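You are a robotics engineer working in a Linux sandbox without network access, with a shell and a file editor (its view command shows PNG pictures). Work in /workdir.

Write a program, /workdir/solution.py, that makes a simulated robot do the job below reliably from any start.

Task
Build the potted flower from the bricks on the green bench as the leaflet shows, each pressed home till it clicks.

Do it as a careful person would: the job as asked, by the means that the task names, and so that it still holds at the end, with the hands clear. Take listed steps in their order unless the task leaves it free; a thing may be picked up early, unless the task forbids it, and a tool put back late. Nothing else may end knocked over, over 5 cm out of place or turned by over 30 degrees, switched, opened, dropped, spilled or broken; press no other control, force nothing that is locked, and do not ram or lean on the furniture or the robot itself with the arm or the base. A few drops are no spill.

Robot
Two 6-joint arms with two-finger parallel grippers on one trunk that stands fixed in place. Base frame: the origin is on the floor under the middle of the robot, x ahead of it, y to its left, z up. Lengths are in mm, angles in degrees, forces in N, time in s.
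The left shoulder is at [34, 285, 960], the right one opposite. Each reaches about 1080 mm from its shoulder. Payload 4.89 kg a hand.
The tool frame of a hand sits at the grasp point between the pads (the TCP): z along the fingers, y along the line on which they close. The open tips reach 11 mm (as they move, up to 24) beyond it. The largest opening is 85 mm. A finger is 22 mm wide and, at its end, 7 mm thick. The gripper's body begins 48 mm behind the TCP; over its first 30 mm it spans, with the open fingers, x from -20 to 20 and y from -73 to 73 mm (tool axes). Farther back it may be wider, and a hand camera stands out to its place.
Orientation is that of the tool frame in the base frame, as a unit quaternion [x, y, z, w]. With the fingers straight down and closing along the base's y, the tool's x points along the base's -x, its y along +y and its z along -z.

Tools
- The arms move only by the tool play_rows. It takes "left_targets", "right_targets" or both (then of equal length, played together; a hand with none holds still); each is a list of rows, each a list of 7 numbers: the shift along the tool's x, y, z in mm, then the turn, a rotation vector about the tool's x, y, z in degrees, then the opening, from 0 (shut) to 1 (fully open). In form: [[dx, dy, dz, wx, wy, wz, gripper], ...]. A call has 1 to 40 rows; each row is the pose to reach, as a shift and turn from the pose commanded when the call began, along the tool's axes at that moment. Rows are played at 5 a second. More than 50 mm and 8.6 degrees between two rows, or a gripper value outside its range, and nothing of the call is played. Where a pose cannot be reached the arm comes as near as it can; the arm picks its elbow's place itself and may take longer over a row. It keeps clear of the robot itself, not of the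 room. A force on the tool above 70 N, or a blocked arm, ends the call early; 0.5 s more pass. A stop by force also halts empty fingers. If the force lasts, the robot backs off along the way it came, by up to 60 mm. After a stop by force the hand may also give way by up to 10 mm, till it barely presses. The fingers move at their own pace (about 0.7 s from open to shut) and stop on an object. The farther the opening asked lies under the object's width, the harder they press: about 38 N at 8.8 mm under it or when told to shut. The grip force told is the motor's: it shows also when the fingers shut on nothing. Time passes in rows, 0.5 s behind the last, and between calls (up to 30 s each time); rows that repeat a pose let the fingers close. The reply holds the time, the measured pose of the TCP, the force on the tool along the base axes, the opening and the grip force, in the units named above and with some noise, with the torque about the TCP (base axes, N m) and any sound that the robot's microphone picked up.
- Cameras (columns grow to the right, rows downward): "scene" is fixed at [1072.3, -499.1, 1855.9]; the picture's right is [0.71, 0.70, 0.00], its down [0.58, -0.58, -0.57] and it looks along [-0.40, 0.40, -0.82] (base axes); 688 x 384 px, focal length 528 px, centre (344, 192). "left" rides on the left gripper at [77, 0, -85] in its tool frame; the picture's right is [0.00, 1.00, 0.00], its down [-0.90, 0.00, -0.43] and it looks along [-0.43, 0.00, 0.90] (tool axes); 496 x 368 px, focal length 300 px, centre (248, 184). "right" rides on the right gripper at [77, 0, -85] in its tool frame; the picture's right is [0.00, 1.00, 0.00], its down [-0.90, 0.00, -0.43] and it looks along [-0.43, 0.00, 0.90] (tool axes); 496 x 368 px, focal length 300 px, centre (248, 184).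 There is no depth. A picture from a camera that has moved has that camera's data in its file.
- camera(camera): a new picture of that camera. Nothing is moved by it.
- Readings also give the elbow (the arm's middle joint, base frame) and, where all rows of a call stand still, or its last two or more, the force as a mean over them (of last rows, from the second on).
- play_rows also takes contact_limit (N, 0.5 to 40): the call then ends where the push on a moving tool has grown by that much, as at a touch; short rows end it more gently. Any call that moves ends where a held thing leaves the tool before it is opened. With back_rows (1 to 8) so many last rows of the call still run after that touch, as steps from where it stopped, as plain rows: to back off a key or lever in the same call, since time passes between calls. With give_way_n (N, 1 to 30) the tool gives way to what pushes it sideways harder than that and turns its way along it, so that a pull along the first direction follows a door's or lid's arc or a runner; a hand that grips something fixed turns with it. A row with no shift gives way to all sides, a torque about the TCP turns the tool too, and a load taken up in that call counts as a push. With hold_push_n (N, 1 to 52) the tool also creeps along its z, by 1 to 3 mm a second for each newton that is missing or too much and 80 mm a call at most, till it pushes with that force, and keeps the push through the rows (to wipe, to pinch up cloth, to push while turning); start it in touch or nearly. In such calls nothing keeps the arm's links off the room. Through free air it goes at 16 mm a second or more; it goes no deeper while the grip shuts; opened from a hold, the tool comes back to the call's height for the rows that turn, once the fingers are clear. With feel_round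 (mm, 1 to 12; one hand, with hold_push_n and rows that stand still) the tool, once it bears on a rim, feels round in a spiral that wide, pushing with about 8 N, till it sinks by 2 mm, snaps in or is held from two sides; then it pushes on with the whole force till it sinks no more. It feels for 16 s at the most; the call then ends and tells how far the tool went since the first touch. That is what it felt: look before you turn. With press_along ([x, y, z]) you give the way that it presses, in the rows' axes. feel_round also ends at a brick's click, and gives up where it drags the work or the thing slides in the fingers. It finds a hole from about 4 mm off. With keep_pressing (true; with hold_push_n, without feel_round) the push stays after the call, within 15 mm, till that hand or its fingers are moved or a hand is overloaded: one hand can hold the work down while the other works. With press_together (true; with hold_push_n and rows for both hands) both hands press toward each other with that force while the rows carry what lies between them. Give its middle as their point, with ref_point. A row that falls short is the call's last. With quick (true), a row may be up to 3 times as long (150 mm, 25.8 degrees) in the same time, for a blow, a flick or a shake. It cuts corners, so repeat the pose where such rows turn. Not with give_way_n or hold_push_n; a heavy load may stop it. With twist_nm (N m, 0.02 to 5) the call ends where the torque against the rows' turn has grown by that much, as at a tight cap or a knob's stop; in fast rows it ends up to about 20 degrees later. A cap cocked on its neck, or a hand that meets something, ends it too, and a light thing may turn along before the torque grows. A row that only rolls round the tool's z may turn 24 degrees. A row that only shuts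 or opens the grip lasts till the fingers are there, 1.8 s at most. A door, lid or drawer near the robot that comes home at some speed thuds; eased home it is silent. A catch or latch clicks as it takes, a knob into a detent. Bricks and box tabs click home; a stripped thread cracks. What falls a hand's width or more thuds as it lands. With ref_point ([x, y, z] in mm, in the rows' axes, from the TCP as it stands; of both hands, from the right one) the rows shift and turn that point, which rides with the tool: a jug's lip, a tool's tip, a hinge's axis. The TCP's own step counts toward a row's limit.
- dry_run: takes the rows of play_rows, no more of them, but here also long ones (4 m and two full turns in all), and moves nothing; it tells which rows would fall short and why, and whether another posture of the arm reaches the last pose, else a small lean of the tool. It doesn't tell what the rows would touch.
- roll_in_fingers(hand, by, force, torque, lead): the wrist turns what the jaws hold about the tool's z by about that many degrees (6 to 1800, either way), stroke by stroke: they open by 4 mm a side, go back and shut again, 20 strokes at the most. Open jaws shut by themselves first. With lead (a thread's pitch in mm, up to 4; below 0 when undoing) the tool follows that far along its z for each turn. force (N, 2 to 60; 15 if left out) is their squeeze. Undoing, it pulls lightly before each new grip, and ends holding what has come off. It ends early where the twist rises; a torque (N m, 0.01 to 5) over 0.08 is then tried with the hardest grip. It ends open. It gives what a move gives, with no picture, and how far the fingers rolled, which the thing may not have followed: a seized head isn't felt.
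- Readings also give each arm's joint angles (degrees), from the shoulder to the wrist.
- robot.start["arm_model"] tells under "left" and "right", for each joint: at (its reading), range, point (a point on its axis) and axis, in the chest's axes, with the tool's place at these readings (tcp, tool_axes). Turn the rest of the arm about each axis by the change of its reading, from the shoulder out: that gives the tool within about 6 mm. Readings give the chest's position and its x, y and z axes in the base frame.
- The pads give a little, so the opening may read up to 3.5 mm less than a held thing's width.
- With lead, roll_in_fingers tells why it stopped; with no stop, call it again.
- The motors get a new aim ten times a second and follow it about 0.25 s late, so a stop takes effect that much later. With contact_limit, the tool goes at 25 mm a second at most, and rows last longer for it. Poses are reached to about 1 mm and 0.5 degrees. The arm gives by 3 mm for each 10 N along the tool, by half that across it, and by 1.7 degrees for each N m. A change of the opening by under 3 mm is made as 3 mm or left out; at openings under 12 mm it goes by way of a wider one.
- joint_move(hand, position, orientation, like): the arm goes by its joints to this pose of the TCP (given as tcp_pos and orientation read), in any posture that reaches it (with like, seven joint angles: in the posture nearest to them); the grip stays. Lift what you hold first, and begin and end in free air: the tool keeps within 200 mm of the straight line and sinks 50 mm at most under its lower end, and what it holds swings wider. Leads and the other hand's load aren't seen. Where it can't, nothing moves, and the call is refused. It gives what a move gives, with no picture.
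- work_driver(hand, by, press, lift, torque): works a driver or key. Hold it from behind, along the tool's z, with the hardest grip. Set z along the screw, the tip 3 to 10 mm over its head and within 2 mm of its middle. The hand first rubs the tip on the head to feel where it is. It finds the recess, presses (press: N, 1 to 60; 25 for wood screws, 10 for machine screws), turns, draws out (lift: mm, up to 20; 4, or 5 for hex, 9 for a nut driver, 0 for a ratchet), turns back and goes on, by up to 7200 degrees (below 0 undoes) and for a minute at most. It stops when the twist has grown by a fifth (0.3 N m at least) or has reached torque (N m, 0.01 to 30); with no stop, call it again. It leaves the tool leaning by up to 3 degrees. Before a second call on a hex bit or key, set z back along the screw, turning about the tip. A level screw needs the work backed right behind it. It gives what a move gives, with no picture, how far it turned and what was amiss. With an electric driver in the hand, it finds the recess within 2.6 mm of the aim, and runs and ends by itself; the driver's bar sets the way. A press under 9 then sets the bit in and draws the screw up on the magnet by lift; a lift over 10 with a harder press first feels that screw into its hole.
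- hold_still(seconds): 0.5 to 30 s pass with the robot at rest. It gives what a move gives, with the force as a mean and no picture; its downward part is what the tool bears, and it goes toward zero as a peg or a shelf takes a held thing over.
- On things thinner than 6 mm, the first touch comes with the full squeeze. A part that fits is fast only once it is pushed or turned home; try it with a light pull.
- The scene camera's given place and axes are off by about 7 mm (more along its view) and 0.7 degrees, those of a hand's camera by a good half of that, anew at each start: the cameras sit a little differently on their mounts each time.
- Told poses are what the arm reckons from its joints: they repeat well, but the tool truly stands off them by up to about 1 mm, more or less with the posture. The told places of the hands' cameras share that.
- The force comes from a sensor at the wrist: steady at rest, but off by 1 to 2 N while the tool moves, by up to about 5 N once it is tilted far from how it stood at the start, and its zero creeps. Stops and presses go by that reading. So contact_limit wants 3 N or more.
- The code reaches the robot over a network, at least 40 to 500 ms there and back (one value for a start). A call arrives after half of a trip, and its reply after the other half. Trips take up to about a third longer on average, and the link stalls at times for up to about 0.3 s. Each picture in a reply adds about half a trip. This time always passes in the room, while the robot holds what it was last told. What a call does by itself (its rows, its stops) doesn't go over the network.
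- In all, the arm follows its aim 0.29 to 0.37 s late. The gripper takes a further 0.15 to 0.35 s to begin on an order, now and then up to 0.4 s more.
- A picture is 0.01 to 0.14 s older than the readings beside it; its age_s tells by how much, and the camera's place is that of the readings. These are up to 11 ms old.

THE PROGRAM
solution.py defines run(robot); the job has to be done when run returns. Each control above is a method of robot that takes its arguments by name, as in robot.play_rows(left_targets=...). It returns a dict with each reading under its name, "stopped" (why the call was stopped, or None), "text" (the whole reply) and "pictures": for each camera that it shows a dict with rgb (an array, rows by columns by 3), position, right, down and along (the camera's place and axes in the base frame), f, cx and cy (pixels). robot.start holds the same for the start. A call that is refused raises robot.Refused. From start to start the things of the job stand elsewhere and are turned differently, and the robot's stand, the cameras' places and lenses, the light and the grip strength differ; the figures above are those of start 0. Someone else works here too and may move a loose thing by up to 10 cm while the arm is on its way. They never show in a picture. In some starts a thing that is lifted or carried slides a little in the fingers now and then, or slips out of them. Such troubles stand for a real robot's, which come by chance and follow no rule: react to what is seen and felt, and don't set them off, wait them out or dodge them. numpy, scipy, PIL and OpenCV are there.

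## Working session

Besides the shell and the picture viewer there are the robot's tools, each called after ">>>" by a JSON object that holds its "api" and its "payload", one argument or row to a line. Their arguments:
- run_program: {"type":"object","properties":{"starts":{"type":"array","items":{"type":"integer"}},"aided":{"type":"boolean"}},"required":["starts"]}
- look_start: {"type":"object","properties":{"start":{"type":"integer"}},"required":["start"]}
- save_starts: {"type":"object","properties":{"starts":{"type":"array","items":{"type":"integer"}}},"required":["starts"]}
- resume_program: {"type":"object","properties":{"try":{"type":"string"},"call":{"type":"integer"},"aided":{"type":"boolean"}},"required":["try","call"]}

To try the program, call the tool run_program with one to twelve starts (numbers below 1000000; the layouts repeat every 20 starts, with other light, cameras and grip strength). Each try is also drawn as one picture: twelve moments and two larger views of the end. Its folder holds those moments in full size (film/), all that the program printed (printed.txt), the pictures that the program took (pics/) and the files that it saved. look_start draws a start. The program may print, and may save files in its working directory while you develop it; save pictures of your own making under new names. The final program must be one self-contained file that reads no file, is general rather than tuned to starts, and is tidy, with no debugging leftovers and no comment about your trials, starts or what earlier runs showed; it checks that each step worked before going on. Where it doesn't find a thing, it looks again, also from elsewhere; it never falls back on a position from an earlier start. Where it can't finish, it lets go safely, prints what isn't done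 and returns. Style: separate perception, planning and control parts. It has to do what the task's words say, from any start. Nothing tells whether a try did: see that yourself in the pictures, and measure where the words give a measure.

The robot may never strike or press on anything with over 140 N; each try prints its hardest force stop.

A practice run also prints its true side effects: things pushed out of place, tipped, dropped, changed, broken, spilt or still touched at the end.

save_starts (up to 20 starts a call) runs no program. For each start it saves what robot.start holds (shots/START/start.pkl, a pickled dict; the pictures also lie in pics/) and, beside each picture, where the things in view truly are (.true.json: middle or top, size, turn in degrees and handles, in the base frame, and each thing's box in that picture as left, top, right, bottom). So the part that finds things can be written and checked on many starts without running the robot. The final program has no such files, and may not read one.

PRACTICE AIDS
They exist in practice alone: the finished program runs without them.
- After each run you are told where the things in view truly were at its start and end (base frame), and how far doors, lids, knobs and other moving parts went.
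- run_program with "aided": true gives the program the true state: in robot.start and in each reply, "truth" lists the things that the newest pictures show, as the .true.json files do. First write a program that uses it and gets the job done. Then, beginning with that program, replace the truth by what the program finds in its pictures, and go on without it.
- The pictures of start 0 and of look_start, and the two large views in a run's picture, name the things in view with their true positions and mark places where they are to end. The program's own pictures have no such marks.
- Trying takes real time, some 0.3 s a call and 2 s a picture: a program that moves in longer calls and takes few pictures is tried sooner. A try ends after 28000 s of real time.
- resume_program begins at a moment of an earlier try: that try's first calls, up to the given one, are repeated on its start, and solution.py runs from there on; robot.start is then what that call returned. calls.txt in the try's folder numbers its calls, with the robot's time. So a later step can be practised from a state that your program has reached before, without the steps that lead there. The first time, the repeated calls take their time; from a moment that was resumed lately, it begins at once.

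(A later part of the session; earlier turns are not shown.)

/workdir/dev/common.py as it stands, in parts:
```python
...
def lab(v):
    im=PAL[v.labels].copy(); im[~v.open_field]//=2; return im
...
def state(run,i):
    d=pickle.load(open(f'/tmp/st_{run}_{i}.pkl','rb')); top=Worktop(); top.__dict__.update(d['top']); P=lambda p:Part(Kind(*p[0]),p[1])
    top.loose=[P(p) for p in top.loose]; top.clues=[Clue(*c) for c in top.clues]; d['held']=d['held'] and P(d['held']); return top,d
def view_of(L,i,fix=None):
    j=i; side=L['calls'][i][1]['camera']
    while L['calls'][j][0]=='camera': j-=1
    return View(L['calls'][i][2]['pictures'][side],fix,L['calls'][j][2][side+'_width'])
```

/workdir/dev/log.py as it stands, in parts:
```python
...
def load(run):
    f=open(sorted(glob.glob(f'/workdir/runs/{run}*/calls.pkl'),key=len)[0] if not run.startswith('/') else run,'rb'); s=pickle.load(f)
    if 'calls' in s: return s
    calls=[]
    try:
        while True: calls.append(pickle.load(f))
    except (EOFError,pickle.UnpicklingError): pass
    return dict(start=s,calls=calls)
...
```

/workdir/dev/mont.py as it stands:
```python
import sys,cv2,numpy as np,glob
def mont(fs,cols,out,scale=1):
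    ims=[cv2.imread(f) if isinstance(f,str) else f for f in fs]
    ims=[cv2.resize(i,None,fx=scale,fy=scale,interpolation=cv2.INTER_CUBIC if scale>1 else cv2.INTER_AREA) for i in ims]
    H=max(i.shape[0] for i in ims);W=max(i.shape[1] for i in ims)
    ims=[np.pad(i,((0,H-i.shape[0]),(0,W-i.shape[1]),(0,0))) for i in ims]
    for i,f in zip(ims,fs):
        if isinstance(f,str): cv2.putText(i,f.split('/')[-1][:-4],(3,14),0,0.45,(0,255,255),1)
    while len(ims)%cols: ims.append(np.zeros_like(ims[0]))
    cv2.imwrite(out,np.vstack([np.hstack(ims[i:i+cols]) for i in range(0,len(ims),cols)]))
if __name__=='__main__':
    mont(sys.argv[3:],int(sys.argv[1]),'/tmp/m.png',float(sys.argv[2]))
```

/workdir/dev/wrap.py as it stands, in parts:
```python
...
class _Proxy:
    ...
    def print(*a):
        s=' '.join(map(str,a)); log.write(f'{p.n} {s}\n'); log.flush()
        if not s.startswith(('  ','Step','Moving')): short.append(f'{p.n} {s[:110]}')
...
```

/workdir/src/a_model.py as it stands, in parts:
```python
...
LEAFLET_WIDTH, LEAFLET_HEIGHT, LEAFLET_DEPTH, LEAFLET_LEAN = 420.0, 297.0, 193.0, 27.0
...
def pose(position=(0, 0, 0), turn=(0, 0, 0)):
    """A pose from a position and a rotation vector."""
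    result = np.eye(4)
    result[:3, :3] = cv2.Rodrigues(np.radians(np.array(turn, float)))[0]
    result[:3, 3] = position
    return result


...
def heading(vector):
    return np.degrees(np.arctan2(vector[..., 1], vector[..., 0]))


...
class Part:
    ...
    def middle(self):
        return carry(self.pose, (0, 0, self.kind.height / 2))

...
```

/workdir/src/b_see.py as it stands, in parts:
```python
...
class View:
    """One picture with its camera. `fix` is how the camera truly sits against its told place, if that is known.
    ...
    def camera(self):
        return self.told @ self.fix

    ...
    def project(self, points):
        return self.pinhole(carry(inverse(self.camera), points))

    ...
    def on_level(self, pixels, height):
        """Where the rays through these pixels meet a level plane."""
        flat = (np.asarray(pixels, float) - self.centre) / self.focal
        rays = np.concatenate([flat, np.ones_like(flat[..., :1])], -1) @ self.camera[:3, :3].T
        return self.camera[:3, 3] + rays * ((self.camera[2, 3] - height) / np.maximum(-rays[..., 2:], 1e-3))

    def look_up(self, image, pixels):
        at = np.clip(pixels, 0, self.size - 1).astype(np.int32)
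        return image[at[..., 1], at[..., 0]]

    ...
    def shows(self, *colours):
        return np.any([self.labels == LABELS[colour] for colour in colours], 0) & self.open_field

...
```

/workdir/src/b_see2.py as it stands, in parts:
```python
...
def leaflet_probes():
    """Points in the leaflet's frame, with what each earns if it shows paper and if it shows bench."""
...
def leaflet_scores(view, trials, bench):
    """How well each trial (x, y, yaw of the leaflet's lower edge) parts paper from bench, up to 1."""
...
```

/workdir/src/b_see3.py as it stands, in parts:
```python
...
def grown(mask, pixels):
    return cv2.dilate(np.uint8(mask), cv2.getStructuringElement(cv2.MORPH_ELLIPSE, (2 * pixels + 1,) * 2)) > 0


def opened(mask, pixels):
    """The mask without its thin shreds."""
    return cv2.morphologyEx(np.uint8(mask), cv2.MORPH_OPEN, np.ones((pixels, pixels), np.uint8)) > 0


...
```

```bash
cd /workdir; sed -n '/^def calibrate/,$p' src/b_see3.py
```

```text
def calibrate(views, base):
    """How the camera truly sits against its told place, from close views of the bare base plate; None if unsure."""
    plate = [Part(BASE, np.eye(4))]
    fits = [(view, find_near(view, plate, base, 18, range(-6, 7, 3), spread=ANY_HEIGHT)) for view in views]
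    fits = [(view, fit) for view, fit in fits if judge(view, moved(plate, fit)).edges > 0.65]
    corners, spread = corners_of(plate[0].box), np.array([4, 4, 10, 0.4, 0.4, 0.4, 20, 20, 20])

    def sights(numbers):
        frame = base @ level_pose(*numbers[6:8], 0, numbers[8])
        return [(view, view.told @ pose(numbers[:3], numbers[3:6]), plate, frame, ()) for view, _ in fits]

    def misses(numbers):
        return np.array([view.pinhole(carry(inverse(camera) @ frame, corners)) - view.project(carry(fit, corners))
                         for (view, camera, _, frame, _), (_, fit) in zip(sights(numbers), fits)])

    while len(fits) >= 3:
        rough = least_squares(lambda numbers: np.append(misses(numbers), numbers / spread), np.zeros(9)).x
        errors = np.mean(misses(rough) ** 2, (1, 2))
        if np.sqrt(errors.mean()) < 1.2:
            numbers = rough + align(lambda change: sights(rough + change), spread, FINE_REACHES[2:])
            return pose(numbers[:3], numbers[3:6])
        del fits[errors.argmax()]
    return None


CELL = 15.0
CELLS = np.stack(np.meshgrid(np.arange(0, 1230, CELL), np.arange(-1230, 1230, CELL), indexing="ij"), -1)
Clue = namedtuple("Clue", "colour spot")


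def cells_near(spot, radius):
    return np.linalg.norm(CELLS - spot[:2], axis=2) < radius


def well_seen(cameras, points):
    """For each hand camera and point: whether a part there would show whole and large enough."""
    local = (points - cameras[:, None, :3, 3]) @ cameras[:, :3, :3]
    depth = np.maximum(local[..., 2], 1.0)
    return ((depth < 480) & (np.abs(local[..., 0]) + 40 < 0.78 * depth)
            & (local[..., 1] - 40 > -0.58 * depth) & (local[..., 1] + 20 < 0.16 * depth))


class Worktop:
    """What the pictures so far tell about the bench and the things on it."""

    def __init__(self):
        self.height = USUAL_BENCH_HEIGHT
        self.leaflet, self.leaflet_margin, self.caution = None, 30.0, 1.0
        self.base, self.built = None, 0
        self.loose, self.clues = [], []
        self.fresh, self.plant_is_fresh = [], False
        self.cluttered, self.hinted = np.zeros((2, *CELLS.shape[:2]), bool)
        self.looked, self.bench_votes = np.zeros((2, *CELLS.shape[:2]))

    @property
    def cells(self):
        return np.dstack([CELLS, np.full(CELLS.shape[:2], self.height)])

    @property
    def bare(self):
        return self.bench_votes > 0

    @property
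    def plant(self):
        return [] if self.base is None else assembly(self.base, self.built)

    @property
    def fixtures(self):
        return [] if self.leaflet is None else leaflet_boxes(self.leaflet, self.leaflet_margin * self.caution)

    @property
    def interest(self):
        """How much each cell is worth looking at."""
        return (0.02 + grown(self.bare, 4) + 40 * self.hinted) * 0.1 ** self.looked

    def parts(self, without=None, built=None):
        """The loose parts but one and the plant, as it is or when it has grown so far."""
        plant = self.plant if built is None else assembly(self.base, built)
        return plant + [part for part in self.loose if part is not without]

    def short_of(self, parts):
        """The kinds of which the rest of the flower needs more than are among these parts."""
        needed, given = [slot.kind for slot in SLOTS[self.built:]], [part.kind for part in parts]
        return [kind for kind in KINDS if needed.count(kind) > given.count(kind)]

    def missing(self, held=()):
        return self.short_of([*self.loose, *held])

    def hint(self, spot, radius, afresh=True):
        near = cells_near(spot, radius)
        self.hinted |= near
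        if afresh:
            self.looked[near] = 0

    def is_over_bench(self, spot):
        return spot[2] > self.height - 30 and (cells_near(spot, 80) & self.bare).any()

    def add_clue(self, colour, spot):
        """Notes a place where a part of that colour seems to be, though it could not be made out."""
        self.clues = [clue for clue in self.clues if clue.colour != colour or np.linalg.norm(clue.spot - spot) > 40]
        self.clues.append(Clue(colour, spot))

    def suspect_plant(self):
        """Adds the top of the plant as the last place to look at closely for each missing colour."""
        spot = carry(self.base, (0, 0, self.plant[-1].pose[2, 3] + self.plant[-1].kind.top - self.height + 10))
        self.clues = [Clue(kind.colour, spot) for kind in self.missing()[:2]] + self.clues

    def doubt(self, part):
        """Forgets a part that was not as expected, so that it is looked for afresh."""
        self.loose = [other for other in self.loose if other is not part]
        self.hint(part.middle, 130)

    def set_height(self, height):
        lift = pose((0, 0, height - self.height))
        self.height, self.base, self.loose = height, lift @ self.base, moved(self.loose, lift)

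    def unexplained(self, view, parts):
        """A mask of the picture without the leaflet and these parts."""
        known = view.cover(corners_of(box) for box in self.fixtures[:1]) | grown(view.silhouette(parts), 2)
        return view.open_field & ~known

    def spot_behind(self, view, pixel):
        """Where the middle of a part that shows at this pixel may be: on the plant, or else on the bench."""
        ray = view.on_level(pixel, self.height + np.arange(170, 9, -5)[:, None])
        gaps = box_gaps(ray[:, None], 0.0, [part.box for part in self.plant], 20.0)
        return next((spot for spot, gap in zip(ray, gaps) if gap < 6), ray[-1])

    def note_bench(self, view, held=()):
        """Lets the view vote on each cell: for it if it shows the bench, against it if it shows something unknown.

        Furniture farther off may have the bench's colour, so a hand's camera has a say only where it looks
        down steeply, and only one patch counts: by preference one that goes on from the known bench.
        """
        eye, pixels = view.camera[:3, 3], view.project(self.cells)
        within = cells_near(eye, np.inf if view.opening is None else eye[2] - self.height)
        patches = cv2.connectedComponents(np.uint8(opened(view.shows("bench"), 3)))[1]
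        shares = np.bincount(view.look_up(patches, pixels)[within], 1 + 9 * self.bare[within], minlength=2)
        bench = closed(patches == 1 + shares[1:].argmax(), 5) & view.open_field
        votes = np.where(bench, 1, -1 * self.unexplained(view, [*self.parts(), *held]))
        self.bench_votes = np.clip(self.bench_votes + within * view.look_up(votes, pixels), -3, 3)

    def take_overview(self, view):
        """From the fixed camera: where the bench lies, and where something of a wanted colour shows."""
        self.note_bench(view)
        free, level = self.unexplained(view, self.plant + self.loose), self.height + 10
        for colour in {kind.colour for kind in self.missing() + [BASE]}:
            for blob in blobs(view, colour_mask(view, colour) & free, view.shows("bench"), level, least=400):
                self.hint(view.on_level(blob.middle, level), 20)

    def take_in(self, view, held=()):
        """From a hand's camera: brings the plant and the loose parts up to date."""
        self.follow_plant(view, list(held))
        free = self.unexplained(view, self.plant + list(held))
        self.follow_loose(view, free, list(held))
        self.note_bench(view, held)
        if self.plant_is_fresh and not self.missing(held):
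            self.clues, self.hinted[:] = [], False
        in_sight = view.look_up(free, view.project(self.cells))
        self.looked += in_sight & well_seen(view.camera[None], self.cells.reshape(-1, 3)).reshape(in_sight.shape)

    def follow_plant(self, view, held):
        model, found = assembly(np.eye(4), self.built), None
        in_front = held + [part for part in self.loose if not part.stands_on(self.height)]

        def fit(parts, guess, radius, angles):
            frame = find_near(view, parts, guess, radius, angles, in_front, view.spread)
            match = judge(view, moved(parts, frame), in_front)
            return frame if match.edges > 0.65 and match.colour > 0.5 and match.seen > 0.5 else None

        is_due = self.base is not None and judge(view, self.plant, in_front).seen > 0.5
        if is_due:
            found = fit(model, self.base, 6, (0,))
        if is_due and found is None and not held:
            found = fit(assembly(np.eye(4), self.built + 1), self.base, 6, (0,))
        if found is None:
            yaw, level = 0 if self.base is None else heading(self.base[:3, 0]), self.height + PLATE
            blue = colour_mask(view, BASE.colour) & self.unexplained(view, held if is_due else held + self.plant)
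            for blob in blobs(view, blue, view.shows("bench"), level, least=900):
                guess = level_pose(*blob_frame(view, blob.mask, level)[0], self.height, yaw)
                if found is None:
                    guess = find_near(view, model, guess, 40, range(-42, 43, 6), in_front, view.spread)
                    found = fit(model, guess, 8, (-3, 0, 3))
        self.plant_is_fresh = found is not None
        if found is not None:
            self.base = level_pose(*found[:2, 3], self.height, heading(found[:3, 0]))
        elif is_due:
            self.hint(self.base[:3, 3], 150, afresh=False)

    def follow_part(self, view, part, mask, free, others):
        """Whether a known part is due to show in the view, and the part as it shows there or None."""
        on_bench = part.stands_on(self.height)
        if (view.blur_at(part.middle) > 2 * part.blur + 2
                or (weigh(view, part, mask, free, others) if on_bench else judge(view, [part], others)).seen < 0.5):
            return False, None
        frame = find_near(view, [Part(part.kind, np.eye(4))], part.pose, 4, (0,), others, view.spread)
        if on_bench:
            fit = weigh(view, Part(part.kind, frame), mask, free, others)
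            shows = fit.covered > 0.88 and (fit.edges > 0.8 or fit.edges > 0.68 and merit(fit) > 2.6)
        else:
            match = judge(view, [Part(part.kind, frame)], others)
            shows = match.edges > 0.55 and match.colour > 0.55
        return True, put_down(Part(part.kind, frame), part.lowest) if shows else None

    def sharpest(self, view, part):
        """The part as it was just seen, unless that agrees with what a sharper picture has told."""
        blur = view.blur_at(part.middle)
        return next((old for old in self.loose if old.kind == part.kind and 1.5 * old.blur < blur
                     and distance(old.pose, part.pose) < 4 * blur), Part(part.kind, part.pose, blur))

    def with_parts_on_plant(self, view, known):
        """The known parts and any that stand loose on the plant; of two in one place, the one that shows better."""
        part, match = part_in_slot(view, self.base, self.built)
        missing, found = self.missing(), [part] if is_borne_out(match) else []
        if len(missing) < 3:
            found += [part for kind in missing for part in perched(view, kind, self.plant)]
        for part in found:
            rivals = [part] + [other for other in known if clash(part, other)]
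            best = max(rivals, key=lambda rival: judge(view, [rival], self.plant).edges)
            known = [other for other in known if other not in rivals] + [best]
        return known

    def follow_loose(self, view, free, held):
        others = self.plant + held
        masks = {kind.colour: colour_mask(view, kind.colour) & free for kind in KINDS}
        fresh, unseen = [], []
        for part in self.loose:
            is_due, seen = self.follow_part(view, part, masks[part.kind.colour], free, others)
            if seen:
                fresh.append(seen)
            elif is_due and view.shows("bench")[view.silhouette([part]) & view.open_field].mean() > 0.6:
                self.hint(part.middle, 130)
            else:
                unseen.append(part)
        if self.plant_is_fresh and self.built < len(SLOTS) and not held:
            fresh = self.with_parts_on_plant(view, fresh)
        free, puzzles = free & ~grown(view.silhouette(fresh), 2), []
        ground = view.shows("bench") | grown(view.silhouette(fresh + others), 2)
        for colour, mask in masks.items():
            for blob in blobs(view, mask & free, ground, self.height + 10):
                found = parts_in_blob(view, blob.mask, free, colour, self.height, others)
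                fresh += [part for part in found if not any(clash(part, other) for other in fresh + others)]
                if not found and blob.inland > 0.6 and not view.look_up(view.silhouette(unseen), blob.middle):
                    puzzles.append(Clue(colour, self.spot_behind(view, blob.middle)))
        self.fresh = fresh = list(dict.fromkeys(self.sharpest(view, part) for part in fresh))
        self.loose = fresh + [part for part in unseen if not any(clash(part, other) for other in fresh)]
        for clue in puzzles:
            if self.is_over_bench(clue.spot):
                self.add_clue(*clue)
        self.clues = [clue for clue in self.clues
                      if not any(part.kind.colour == clue.colour and np.linalg.norm(part.middle - clue.spot) < 25
                                 for part in fresh)]

    def outline_near(self, view, colour, spot):
        """The outline of the unexplained patch of that colour that shows nearest to a spot, or None."""
        known, mask = self.plant + self.loose, colour_mask(view, colour)
        free = self.unexplained(view, [part for part in known if part.kind.colour == colour])
        ground, pixel = view.shows("bench") | ~self.unexplained(view, known), view.project(spot)
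        near = [blob for blob in blobs(view, opened(mask & free, 3), ground, spot[2], least=60)
                if np.linalg.norm(blob.middle - pixel) < 90 * view.scale_at(spot) and blob.inland > 0.45]
        if not near:
            return None
        main = min(near, key=lambda blob: np.linalg.norm(blob.middle - pixel) / np.sqrt(blob.mask.sum()))
        hiding = view.silhouette([part for part in known if part.kind.colour != colour and part.kind != BASE])
        return Outline(view, main.mask, mask | hiding | ~view.open_field, spot)

    def add_stray(self, outlines, colour, spot):
        """Makes out a missing part from its outlines in several views."""
        kinds = [kind for kind in self.missing() if kind.colour == colour]
        part = locate(outlines, kinds, spot, self.height, self.plant + self.loose)
        if part:
            self.loose.append(part)


def clash(first, second):
    """Whether two parts would have to stand in each other."""
    def inside(part, other):
        frame, half = other.box
        core = carry(part.box[0], np.vstack([CORNERS, np.zeros(3)]) * np.maximum(part.box[1] - 6, 0))
        return (np.abs(carry(inverse(frame), core)) < half).all(1).any()

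    return inside(first, second) or inside(second, first)
```

View /workdir/runs/034_start95316/film.png

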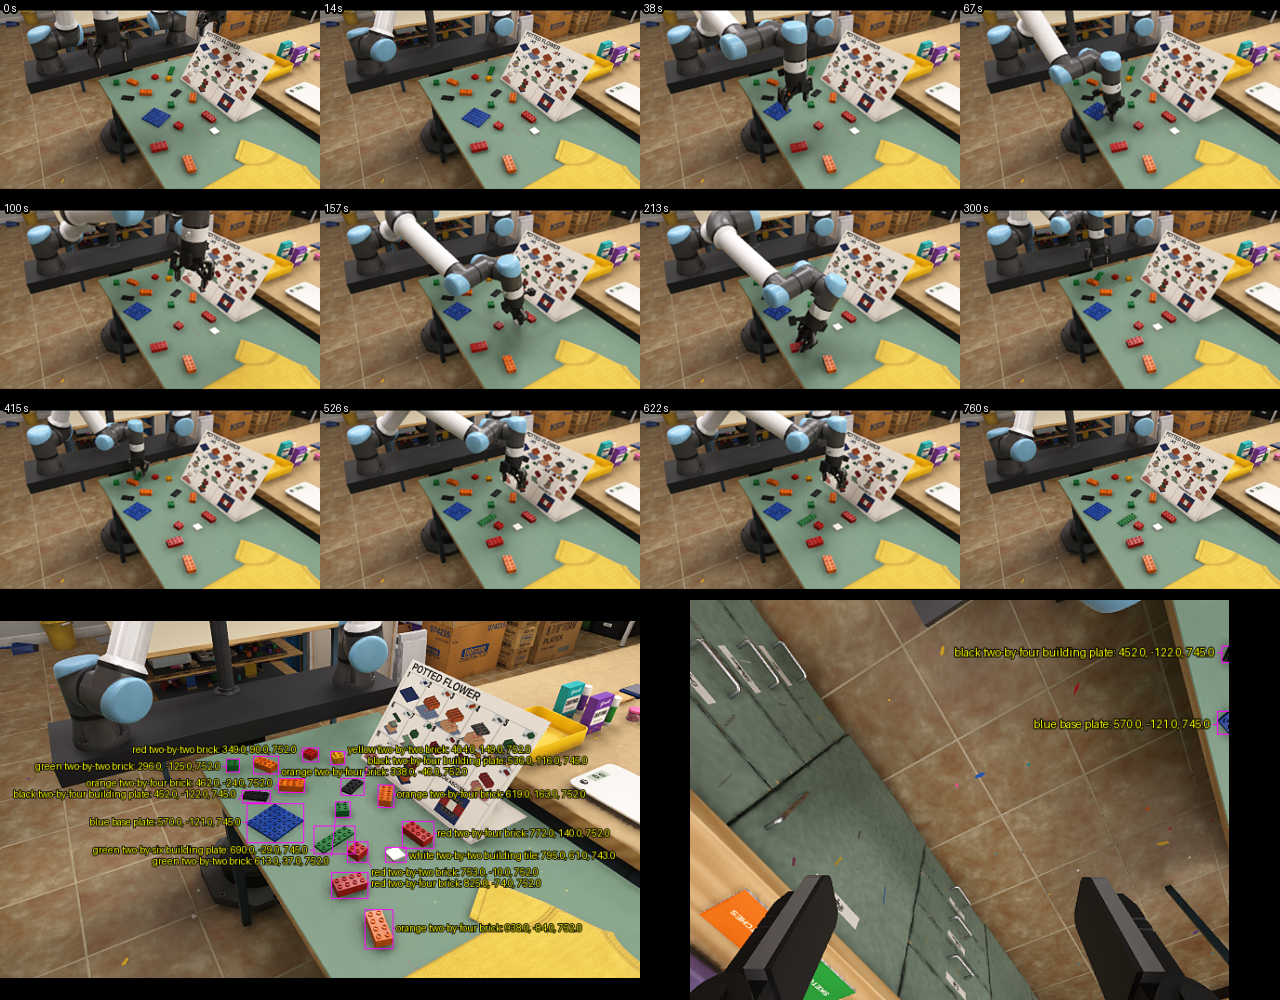

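```bash
cd /workdir; export OMP_NUM_THREADS=1; python3 dev/state.py 034_start95316 29 36 85 112; cat > /tmp/s6.py <<'EOF'
import sys; sys.path.insert(0,'/workdir/dev')
exec(open('/workdir/dev/common.py').read())
for i in (29,36,85,112):
    top,d=state('034_start95316',i)
    print(i,'base',top.base[:3,3],heading(top.base[:3,0]).round(),'h',top.height,'leaf',top.leaflet[:3,3],heading(top.leaflet[:3,0]).round(),top.leaflet_margin,top.caution)
    print(' fix',d['fix'][:3,3],Rotation.from_matrix(d['fix'][:3,:3]).as_rotvec(degrees=True))
    for p in top.loose: print('    ',p.kind,p.middle.round(),p.pose[2,2].round(2),round(p.blur,1))
EOF
python3 /tmp/s6.py; python3 dev/log.py 034_start95316 0 36 | cut -c1-110
```

```text
end at 112
29 base [ 569.38 -121.57  739.81] 20.0 h 739.8136479149832 leaf [650. 227. 740.] 2.0 30.0 1.0
 fix [ 1.31 -4.92  4.65] [ 0.16 -0.1  -0.31]
     green 2x2 brick [613.  37. 749.] 1.0 1.0
     red 2x2 brick [753. -10. 749.] 1.0 1.0
     orange 2x4 brick [938. -85. 749.] 1.0 1.0
     white 2x2 tile [849. 110. 743.] 1.0 1.0
     red 2x4 brick [ 815. -141.  749.] 1.0 1.0
     orange 2x4 brick [618. 162. 749.] 1.0 1.0
     orange 2x4 brick [461. -25. 749.] 1.0 1.0
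     black 2x4 plate [535. 116. 743.] 1.0 1.0
     black 2x4 plate [ 451. -122.  743.] 1.0 1.0
     red 2x4 brick [772. 139. 749.] 1.0 1.0
36 base [ 568.82 -121.55  739.81] 21.0 h 739.8136479149832 leaf [ 772.   -201.    739.81] 180.0 [20.  7. 10.] 1.0
 fix [ 1.31 -4.92  4.65] [ 0.16 -0.1  -0.31]
     orange 2x4 brick [338. -46. 749.] 1.0 1.0
     black 2x4 plate [ 451. -121.  743.] 1.0 1.0
     green 2x2 brick [ 296. -125.  749.] 1.0 1.0
     red 2x2 brick [753. -11. 749.] 1.0 1.0
     orange 2x4 brick [938. -85. 749.] 1.0 1.0
     white 2x2 tile [849. 109. 743.] 1.0 1.0
     red 2x4 brick [ 815. -141.  749.] 1.0 1.0
     green 2x2 brick [613.  37. 749.] 1.0 1.0
     orange 2x4 brick [462. -25. 749.] 1.0 1.0
     red 2x2 brick [349.  90. 749.] 1.0 1.0
     orange 2x4 brick [618. 162. 749.] 1.0 1.0
     red 2x4 brick [772. 139. 749.] 1.0 1.0
     black 2x4 plate [536. 115. 743.] 1.0 1.0
     yellow 2x2 brick [405. 149. 749.] 1.0 1.0
     green 2x6 plate [323. 217. 743.] 1.0 1.0
85 base [ 568.82 -121.55  739.81] 21.0 h 739.8136479149832 leaf [ 772.   -201.    739.81] 180.0 [20.  7. 10.] 1.0
 fix [ 1.31 -4.92  4.65] [ 0.16 -0.1  -0.31]
     red 2x2 brick [349.  90. 749.] 1.0 1.0
     orange 2x4 brick [338. -46. 749.] 1.0 1.0
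     green 2x2 brick [ 296. -125.  749.] 1.0 1.0
     orange 2x4 brick [462. -25. 749.] 1.0 1.0
     yellow 2x2 brick [404. 149. 749.] 1.0 1.0
     green 2x6 plate [285.  16. 743.] 1.0 1.0
     orange 2x4 brick [938. -85. 749.] 1.0 1.0
     red 2x4 brick [825. -75. 749.] 1.0 1.0
     red 2x4 brick [772. 140. 749.] 1.0 1.0
     red 2x2 brick [753.  -9. 749.] 1.0 1.0
     white 2x2 tile [796.  61. 743.] 1.0 1.0
     black 2x4 plate [ 451. -121.  743.] 1.0 1.0
     green 2x2 brick [613.  37. 749.] 1.0 1.0
     orange 2x4 brick [618. 162. 749.] 1.0 1.0
     black 2x4 plate [536. 115. 743.] 1.0 1.0
112 base [ 569.35 -121.54  739.81] 21.0 h 739.8136479149832 leaf [ 772.   -201.    739.81] 180.0 [20.  7. 10.] 0.6
 fix [ 1.31 -4.92  4.65] [ 0.16 -0.1  -0.31]
     green 2x2 brick [613.  37. 749.] 1.0 1.0
     red 2x2 brick [753. -10. 749.] 1.0 1.0
     green 2x6 plate [690. -30. 743.] 1.0 1.0
     orange 2x4 brick [338. -46. 749.] 1.0 1.0
     red 2x2 brick [349.  90. 749.] 1.0 1.0
     orange 2x4 brick [462. -25. 749.] 1.0 1.0
     black 2x4 plate [ 452. -122.  743.] 1.0 1.0
     red 2x4 brick [825. -75. 749.] 1.0 1.0
     orange 2x4 brick [938. -84. 749.] 1.0 1.0
     black 2x4 plate [536. 116. 743.] 1.0 1.0
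     green 2x2 brick [ 296. -125.  749.] 1.0 1.0
     yellow 2x2 brick [404. 149. 749.] 1.0 1.0
     red 2x4 brick [772. 140. 749.] 1.0 1.0
     orange 2x4 brick [619. 162. 749.] 1.0 1.0
     white 2x2 tile [796.  61. 743.] 1.0 1.0
0 camera scene
1 t3 play r n8 g85  p[ 629.1 -224.2 1169.8] (0, 0) F[ 0.4 -0.8 -0.2] w85.1  
2 t7 play r n16 g85  p[ 280.  -559.3 1249.7] (-30, 0) F[ 0.3  0.  -0.6] w85.1  
3 t10 play l n8 g85  p[ 570.5  259.2 1170.2] (0, 0) F[ 0.3 -0.1 -0.3] w85.1  
4 t14 play l n17 g85  p[ 316.8  726.8 1319.9] (70, 0) F[ 0.4 -0.2 -0.2] w85.1  
5 camera scene
6 t21 play r n26 g85  p[ 601.5   43.8 1020.1] (-49, 0) F[ 0.3 -0.8  1. ] w85.1  
7 camera right
8 t29 play r n10 g85  p[689.3 -98.7 840.8] (-70, 0) F[-0.2 -0.7  0.1] w85.1  
9 camera right
10 t34 play r n11 g85  p[653.8 -68.9 805. ] (-14, 0) F[-0.3 -0.5  0.5] w85.1  
11 camera right
12 t38 play r n7 g85  p[ 736.3 -110.2  899.5] (11, 0) F[ 0.2 -0.9  0.2] w85.1  
13 camera right
14 t42 play r n7 g85  p[666.2 -61.4 830.1] (31, 20) F[-0.3 -1.2  1.8] w85.1  
15 camera right
16 t47 play r n10 g85  p[658.3 -49.7 810. ] (75, 0) F[-0.3 -0.2  1.2] w85.1  
17 camera right
18 t50 play r n10 g85  p[644.8 -15.6 834.8] (-239, 0) F[-0.2 -0.6 -0.3] w85.1  
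19 camera right
20 t55 play r n11 g85  p[643.  -68.8 815.3] (-184, 0) F[ 0.1 -0.4 -0.5] w85.1  
21 camera right
22 t62 play r n23 g0  p[660.5 -89.9 818.8] (29, 0) F[-0.3 -0.5 -0.5] w0.0  
23 t67 play r n30 g0 {'contact_limit': 5.0} p[660.9 -89.9 763.9] (29, 0) F[-0.2 -0.3  1.3] w0.0  stopped in ro
24 t70 play r n6 g0  p[658.7 -89.7 818.9] (29, 0) F[ 0.3 -1.2 -1. ] w0.0  
25 t72 play r n7 g0  p[555.4 -15.1 819.4] (39, 0) F[ 0.3 -1.2 -0.2] w0.0  
26 t77 play r n30 g0 {'contact_limit': 5.0} p[554.9 -15.  764. ] (39, 0) F[ 0.2 -0.7  1.4] w0.0  stopped in ro
27 t79 play r n6 g0  p[554.9 -15.4 818.8] (39, 0) F[-0.6 -0.3  0. ] w0.0  
28 t89 play r n14 g85  p[ 225.1  121.3 1019.8] (43, 0) F[-0.5 -0.4 -0.3] w84.8  
29 camera right
30 t94 play r n14 g85  p[ 375.3   45.7 1020.2] (-34, 0) F[-0.3 -0.6  0.3] w84.8  
31 camera right
32 t100 play r n15 g85  p[ 825.7  -28.8 1019.8] (-63, 0) F[-0.6  0.1  0.4] w84.8  
33 camera right
34 t105 play r n17 g85  p[ 310.5 -145.8  851.7] (-60, 0) F[ 0.8 -0.1 -0.1] w84.8  
35 camera right
```

```bash
cd /workdir; export OMP_NUM_THREADS=1; cat > /tmp/s7.py <<'EOF'
import sys; sys.path.insert(0,'/workdir/dev')
exec(open('/workdir/dev/common.py').read())
from log import load
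L=load('034_start95316'); top,d=state('034_start95316',36)
views=[View(L['calls'][i][2]['pictures']['scene']) for i in (0,5)]+[view_of(L,i,d['fix']) for i in (7,9,11,13,15,17,19,21,29,31,33,35)]
T=np.array([[650,227,2],[772,-201,180.]])
ims=[]
for v in views:
    print(leaflet_scores(v,T,739.8))
for k in (1,2,3,8,9,12):
    v=views[k]; ims+= [cv2.resize(np.uint8(v.rgb[...,::-1]),(496,368)),cv2.resize(lab(v),(496,368))]
mont(ims,4,'/tmp/m.png',0.75)
EOF
python3 /tmp/s7.py
```

```text
[0.78 0.1 ]
[0.75 0.1 ]
[0.1  0.26]
[0.   0.15]
[0.   0.05]
[0.   0.21]
[0.   0.13]
[0. 0.]
[0. 0.]
[0.   0.09]
[0.18 0.  ]
[0.22 0.14]
[0.   0.24]
[0. 0.]
```

View /tmp/m.png

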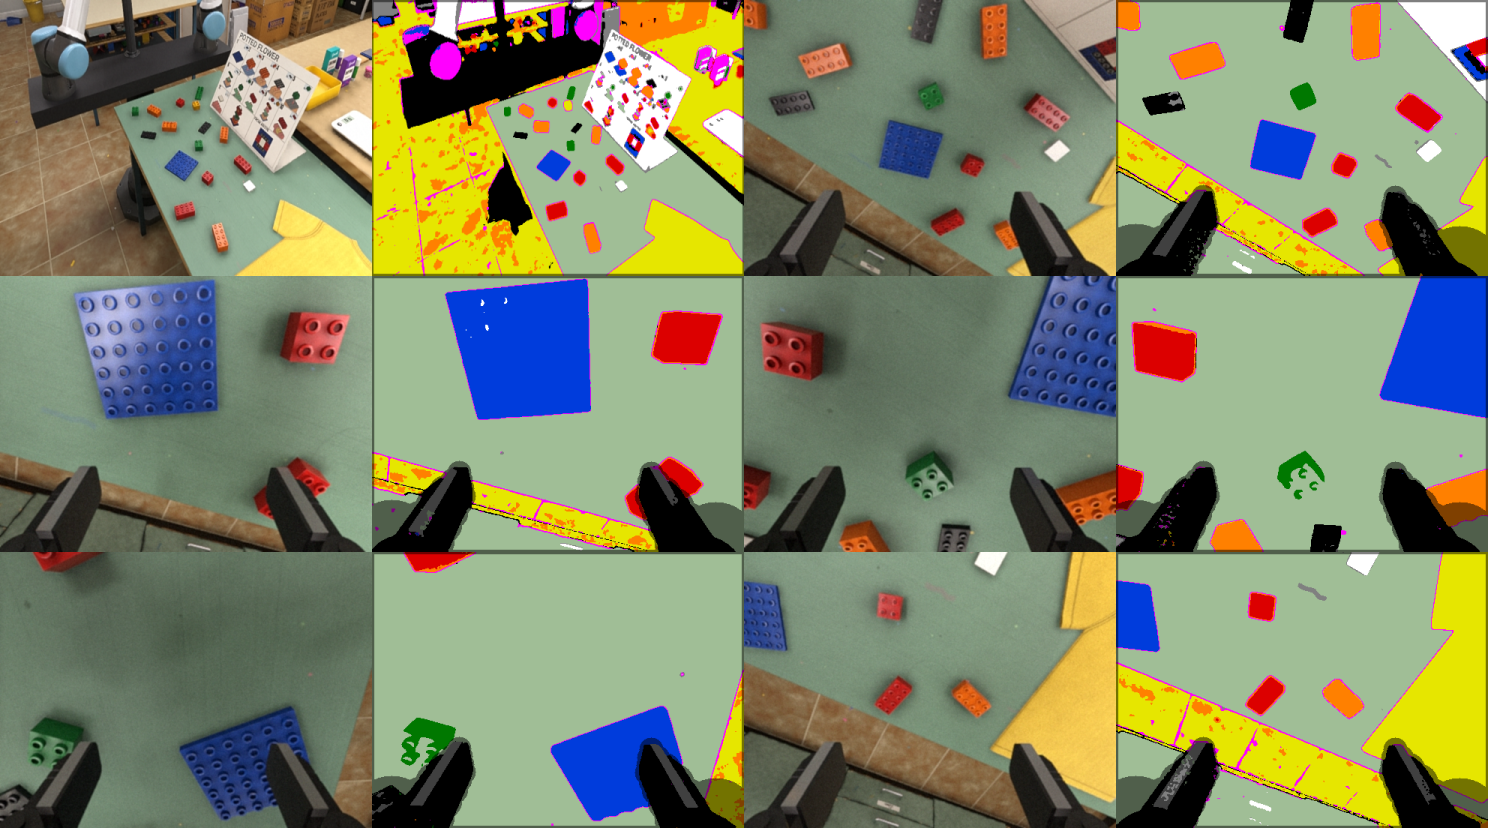

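```bash
cd /workdir; export OMP_NUM_THREADS=1; cat > dev/leafstudy.py <<'EOF'
import sys,re; sys.path.insert(0,'/workdir/dev')
exec(open('/workdir/dev/common.py').read())
from log import load
def parts(view,trials,bench=740.):
    probes = leaflet_probes()
    foot, turn = trials[:, :2] @ (1, 1j), np.exp(1j * np.radians(trials[:, 2]))
    flat = foot[:, None] + turn[:, None] * (probes[:, :2] @ (1, 1j))
    pixels = view.project(np.stack([flat.real, flat.imag, np.broadcast_to(probes[:, 2] + bench, flat.shape)], -1))
    n=np.maximum(probes[:, 3:].max(1), 0).sum()
    eye = (view.camera[:2, 3] @ (1, 1j) - foot) / turn
    height, lean = view.camera[2, 3] - bench, np.radians(LEAFLET_LEAN)
    facing = (height * np.sin(lean) - eye.imag * np.cos(lean)) / np.hypot(np.abs(eye), height)
    return np.array([view.look_up(view.shows("white", "grey"), pixels) @ probes[:, 3]/n, view.look_up(view.shows("bench"), pixels) @ probes[:, 4]/n, np.clip(facing / 0.35, 0, 1)],np.float16)
run=sys.argv[1]; L=load(run)
idx=[int(l.split()[0]) for l in open(f'/workdir/runs/{run}/log.txt') if 'bench [' in l]
last=idx[1] if len(idx)>1 else 30
end=next(i for i in range(last,len(L['calls'])) if L['calls'][i][1].get('contact_limit') or i==len(L['calls'])-1)-3
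cams=[i for i in range(end) if L['calls'][i][0]=='camera']
views=[View(L['calls'][i][2]['pictures']['scene']) for i in cams if L['calls'][i][1]['camera']=='scene'][:2]+[view_of(L,i) for i in cams if L['calls'][i][1]['camera']!='scene']
seeds=[]
for view in views:
    border = grown(opened(view.shows("white", "grey"), 3), 5) & view.shows("bench")
    seeds.append(view.on_level(np.argwhere(border)[:, ::-1], 740.)[:, :2])
seeds = np.unique(np.round(np.vstack(seeds) / 20), axis=0) * 20
seeds = seeds[np.linalg.norm(seeds, axis=1) < 1500]
batches = [np.c_[seeds, np.full(len(seeds), yaw)] for yaw in range(0, 360, 6)]
S=np.concatenate([np.array([parts(v,b) for v in views]) for b in batches],2)
np.savez_compressed(f'/tmp/leaf_{run}.npz',S=S,T=np.vstack(batches).astype(np.int16))
EOF
time python3 dev/leafstudy.py 034_start95316; ls -la /tmp/leaf_034*; (ls runs | grep -E '^0(2[3-6]|3[1-4])' | sort -r | xargs -P2 -n1 python3 dev/leafstudy.py > /tmp/leafstudy.log 2>&1 ); ls /tmp/leaf_*.npz | wc -l; cat /tmp/leafstudy.log
```

```text
-rw-r--r-- 1 agent agent 331145 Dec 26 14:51 /tmp/leaf_034_start95316.npz
92
real	0m3.195s
user	0m3.090s
sys	0m0.088s
```

```bash
cd /workdir; cat > /tmp/s8.py <<'EOF'
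import numpy as np,glob
from collections import defaultdict
D={}
for f in sorted(glob.glob('/tmp/leaf_0*.npz')):
    z=np.load(f); D[f[10:-4]]=(z['S'],z['T'].astype(float))
def old(p,g,f): return (p+g)*f
def new(p,g,f): return (p+np.minimum(g,np.maximum(p,0)))*f
def new2(p,g,f):
    s=p+np.minimum(g,np.maximum(p,0)); return np.where(s>0,s*f,s)
def total(S,fn):
    S=np.float32(S); s=fn(S[:,0],S[:,1],S[:,2]); w=np.ones(len(s)); w[:2]=0.3
    return w@s,s
best=defaultdict(list)
for r,(S,T) in D.items(): best[int(r[9:])%20].append(T[total(S,new)[0].argmax()])
truth={k:np.r_[np.median(np.array(v)[:,:2],0),v[len(v)//2][2]] for k,v in best.items()}
out=[]
for r,(S,T) in D.items():
    t=truth[int(r[9:])%20]; near=(np.linalg.norm(T[:,:2]-t[:2],axis=1)<70)&(np.abs((T[:,2]-t[2]+180)%360-180)<15)
    far=(np.linalg.norm(T[:,:2]-t[:2],axis=1)>150)|(np.abs((T[:,2]-t[2]+180)%360-180)>40)
    row=[]
    for fn in (old,new,new2):
        tot,s=total(S,fn); a=np.where(near,tot,-9).argmax(); b=np.where(far,tot,-9).argmax()
        row.append((tot[a],tot[b],s[:,a].max(),s[:,b].max(),s[:2,a].max(),s[2:,a].max()))
    out.append((r,row))
out.sort(key=lambda o:o[1][0][0]-o[1][0][1])
for r,row in out[:28]: print(r.ljust(16),' | '.join('true %.2f false %.2f (share %.2f / %.2f)'%x[:4] for x in row),'scene %.2f hand %.2f'%row[1][4:])
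for k in range(3): print('min margin',min(o[1][k][0]-o[1][k][1] for o in out),'min ratio',min(o[1][k][0]/max(o[1][k][1],1e-3) for o in out),'min share',min(o[1][k][2] for o in out),'max false share',max(o[1][k][3] for o in out))
print(np.round(sorted(o[1][1][2] for o in out),2)); print(np.round(sorted(o[1][0][2] for o in out),2)); print(np.round(sorted(o[1][1][5] for o in out),2)); print(np.round(sorted(o[1][0][5] for o in out),2))
EOF
python3 /tmp/s8.py
```

```text
025_start69      true 0.61 false 0.70 (share 0.44 / 0.18) | true 0.55 false 0.34 (share 0.44 / 0.30) | true 0.55 false 0.34 (share 0.44 / 0.30) scene 0.44 hand 0.24
025_start62      true 0.37 false 0.44 (share 0.55 / 0.08) | true 0.34 false 0.22 (share 0.57 / 0.37) | true 0.34 false 0.22 (share 0.57 / 0.37) scene 0.57 hand 0.00
033_start87513   true 1.04 false 1.07 (share 0.50 / 0.34) | true 0.93 false 1.01 (share 0.50 / 0.34) | true 0.93 false 1.01 (share 0.50 / 0.34) scene 0.50 hand 0.26
034_start87513   true 1.05 false 1.05 (share 0.50 / 0.34) | true 0.95 false 0.99 (share 0.37 / 0.34) | true 0.95 false 0.99 (share 0.37 / 0.34) scene 0.10 hand 0.37
023_start45      true 0.35 false 0.35 (share 0.42 / 0.11) | true 0.35 false 0.31 (share 0.42 / 0.28) | true 0.35 false 0.31 (share 0.42 / 0.28) scene 0.42 hand 0.11
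026_start10401   true 0.49 false 0.47 (share 0.75 / 0.09) | true 0.45 false 0.28 (share 0.75 / 0.06) | true 0.45 false 0.23 (share 0.75 / 0.40) scene 0.75 hand 0.00
031_start20001   true 1.37 false 1.34 (share 0.42 / 0.20) | true 1.29 false 0.90 (share 0.29 / 0.22) | true 1.29 false 0.90 (share 0.29 / 0.22) scene 0.18 hand 0.29
024_start57      true 1.34 false 1.28 (share 0.38 / 0.32) | true 1.27 false 1.14 (share 0.38 / 0.32) | true 1.27 false 1.14 (share 0.38 / 0.32) scene 0.38 hand 0.24
026_start12603   true 0.50 false 0.37 (share 0.61 / 0.09) | true 0.47 false 0.25 (share 0.61 / 0.33) | true 0.47 false 0.25 (share 0.61 / 0.33) scene 0.61 hand 0.12
023_start41      true 1.39 false 1.23 (share 0.43 / 0.22) | true 1.27 false 0.80 (share 0.43 / 0.20) | true 1.27 false 0.80 (share 0.43 / 0.20) scene 0.43 hand 0.37
025_start60      true 0.70 false 0.52 (share 0.70 / 0.31) | true 0.67 false 0.44 (share 0.70 / 0.31) | true 0.67 false 0.44 (share 0.70 / 0.31) scene 0.70 hand 0.25
032_start9340    true 0.66 false 0.48 (share 0.43 / 0.24) | true 0.64 false 0.38 (share 0.43 / 0.28) | true 0.64 false 0.38 (share 0.43 / 0.28) scene 0.43 hand 0.22
024_start46      true 1.00 false 0.78 (share 0.42 / 0.23) | true 0.95 false 0.71 (share 0.42 / 0.28) | true 0.95 false 0.71 (share 0.42 / 0.28) scene 0.42 hand 0.35
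026_start3714    true 0.72 false 0.50 (share 0.40 / 0.31) | true 0.64 false 0.45 (share 0.40 / 0.31) | true 0.64 false 0.45 (share 0.40 / 0.31) scene 0.40 hand 0.26
033_start92708   true 0.84 false 0.60 (share 0.70 / 0.15) | true 0.78 false 0.46 (share 0.70 / 0.31) | true 0.78 false 0.46 (share 0.70 / 0.31) scene 0.70 hand 0.34
023_start53      true 1.23 false 0.99 (share 0.54 / 0.29) | true 1.11 false 0.94 (share 0.54 / 0.29) | true 1.11 false 0.94 (share 0.54 / 0.29) scene 0.54 hand 0.29
031_start70017   true 1.72 false 1.46 (share 0.35 / 0.33) | true 1.68 false 1.32 (share 0.35 / 0.32) | true 1.68 false 1.32 (share 0.35 / 0.32) scene 0.35 hand 0.34
026_start11502   true 0.84 false 0.58 (share 0.42 / 0.10) | true 0.75 false 0.46 (share 0.39 / 0.24) | true 0.75 false 0.46 (share 0.39 / 0.24) scene 0.31 hand 0.39
026_start1011    true 1.71 false 1.45 (share 0.47 / 0.28) | true 1.57 false 1.34 (share 0.43 / 0.28) | true 1.57 false 1.34 (share 0.43 / 0.28) scene 0.43 hand 0.28
031_start6017    true 1.51 false 1.25 (share 0.45 / 0.32) | true 1.41 false 1.04 (share 0.45 / 0.23) | true 1.41 false 1.04 (share 0.45 / 0.23) scene 0.45 hand 0.29
033_start81001   true 0.89 false 0.61 (share 0.73 / 0.47) | true 0.79 false 0.60 (share 0.73 / 0.47) | true 0.79 false 0.60 (share 0.73 / 0.47) scene 0.73 hand 0.38
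034_start6017    true 2.43 false 2.15 (share 0.42 / 0.32) | true 2.37 false 1.95 (share 0.42 / 0.25) | true 2.37 false 1.95 (share 0.42 / 0.25) scene 0.42 hand 0.29
033_start83605   true 1.20 false 0.92 (share 0.24 / 0.19) | true 1.08 false 0.79 (share 0.22 / 0.18) | true 1.08 false 0.79 (share 0.22 / 0.18) scene 0.21 hand 0.22
032_start60006   true 2.72 false 2.43 (share 0.35 / 0.27) | true 2.53 false 2.21 (share 0.35 / 0.27) | true 2.53 false 2.21 (share 0.35 / 0.27) scene 0.35 hand 0.33
032_start50018   true 1.21 false 0.91 (share 0.34 / 0.30) | true 1.15 false 0.88 (share 0.34 / 0.30) | true 1.15 false 0.88 (share 0.34 / 0.30) scene 0.32 hand 0.34
033_start94012   true 0.73 false 0.43 (share 0.29 / 0.23) | true 0.54 false 0.30 (share 0.72 / 0.17) | true 0.54 false 0.30 (share 0.72 / 0.17) scene 0.72 hand 0.07
025_start67      true 1.73 false 1.42 (share 0.45 / 0.35) | true 1.66 false 1.33 (share 0.45 / 0.26) | true 1.66 false 1.33 (share 0.45 / 0.26) scene 0.45 hand 0.32
026_start6017    true 2.37 false 2.05 (share 0.44 / 0.32) | true 2.07 false 1.88 (share 0.42 / 0.32) | true 2.07 false 1.88 (share 0.42 / 0.32) scene 0.42 hand 0.28
min margin -0.08509978689253328 min ratio 0.8357244940934416 min share 0.23968506 max false share 0.4720459
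min margin -0.08765869140624993 min ratio 0.9135173543367777 min share 0.2211914 max false share 0.4720459
min margin -0.08765869140624993 min ratio 0.9135173543367777 min share 0.2211914 max false share 0.4720459
[0.22 0.29 0.3  0.32 0.33 0.33 0.33 0.33 0.33 0.34 0.34 0.35 0.35 0.37
 0.38 0.38 0.38 0.38 0.38 0.39 0.39 0.4  0.4  0.41 0.42 0.42 0.42 0.42
 0.42 0.42 0.43 0.43 0.43 0.43 0.43 0.44 0.45 0.45 0.45 0.45 0.45 0.46
 0.46 0.46 0.47 0.47 0.47 0.48 0.48 0.49 0.49 0.49 0.49 0.5  0.5  0.5
 0.5  0.5  0.51 0.52 0.52 0.53 0.53 0.54 0.56 0.57 0.57 0.57 0.58 0.58
 0.58 0.59 0.59 0.59 0.61 0.61 0.61 0.62 0.62 0.62 0.64 0.66 0.7  0.7
 0.72 0.73 0.74 0.74 0.74 0.75 0.75 0.79]
[0.24 0.29 0.32 0.33 0.33 0.33 0.33 0.33 0.34 0.34 0.35 0.35 0.37 0.38
 0.38 0.38 0.39 0.39 0.4  0.4  0.4  0.41 0.41 0.42 0.42 0.42 0.42 0.42
 0.42 0.42 0.42 0.43 0.43 0.43 0.44 0.44 0.44 0.45 0.45 0.45 0.45 0.46
 0.46 0.46 0.47 0.47 0.47 0.49 0.49 0.49 0.49 0.49 0.5  0.5  0.5  0.5
 0.5  0.51 0.52 0.52 0.53 0.53 0.54 0.55 0.56 0.57 0.57 0.57 0.58 0.58
 0.58 0.59 0.59 0.59 0.6  0.61 0.61 0.61 0.62 0.62 0.62 0.64 0.66 0.7
 0.7  0.73 0.74 0.74 0.74 0.75 0.75 0.79]
[0.   0.   0.07 0.11 0.12 0.22 0.22 0.24 0.24 0.25 0.26 0.26 0.26 0.27
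 0.27 0.28 0.28 0.28 0.29 0.29 0.29 0.29 0.29 0.29 0.29 0.29 0.29 0.3
 0.31 0.31 0.32 0.32 0.32 0.32 0.32 0.33 0.33 0.33 0.33 0.33 0.34 0.34
 0.34 0.34 0.35 0.35 0.35 0.35 0.35 0.36 0.37 0.37 0.37 0.38 0.38 0.38
 0.38 0.39 0.39 0.39 0.4  0.41 0.42 0.42 0.42 0.42 0.42 0.42 0.43 0.43
 0.44 0.44 0.44 0.45 0.45 0.45 0.45 0.45 0.46 0.47 0.48 0.49 0.49 0.5
 0.5  0.52 0.53 0.54 0.55 0.58 0.58 0.59]
[0.04 0.04 0.11 0.12 0.16 0.22 0.24 0.24 0.24 0.26 0.26 0.26 0.27 0.27
 0.28 0.28 0.28 0.28 0.29 0.29 0.29 0.29 0.29 0.3  0.31 0.31 0.32 0.32
 0.32 0.33 0.33 0.33 0.33 0.33 0.33 0.33 0.33 0.34 0.34 0.34 0.34 0.34
 0.35 0.35 0.36 0.36 0.36 0.37 0.37 0.37 0.38 0.38 0.39 0.39 0.39 0.39
 0.4  0.4  0.4  0.42 0.42 0.42 0.42 0.42 0.42 0.42 0.42 0.43 0.43 0.43
 0.44 0.44 0.44 0.45 0.45 0.45 0.45 0.45 0.46 0.49 0.49 0.49 0.5  0.5
 0.51 0.52 0.53 0.54 0.55 0.58 0.58 0.59]
```

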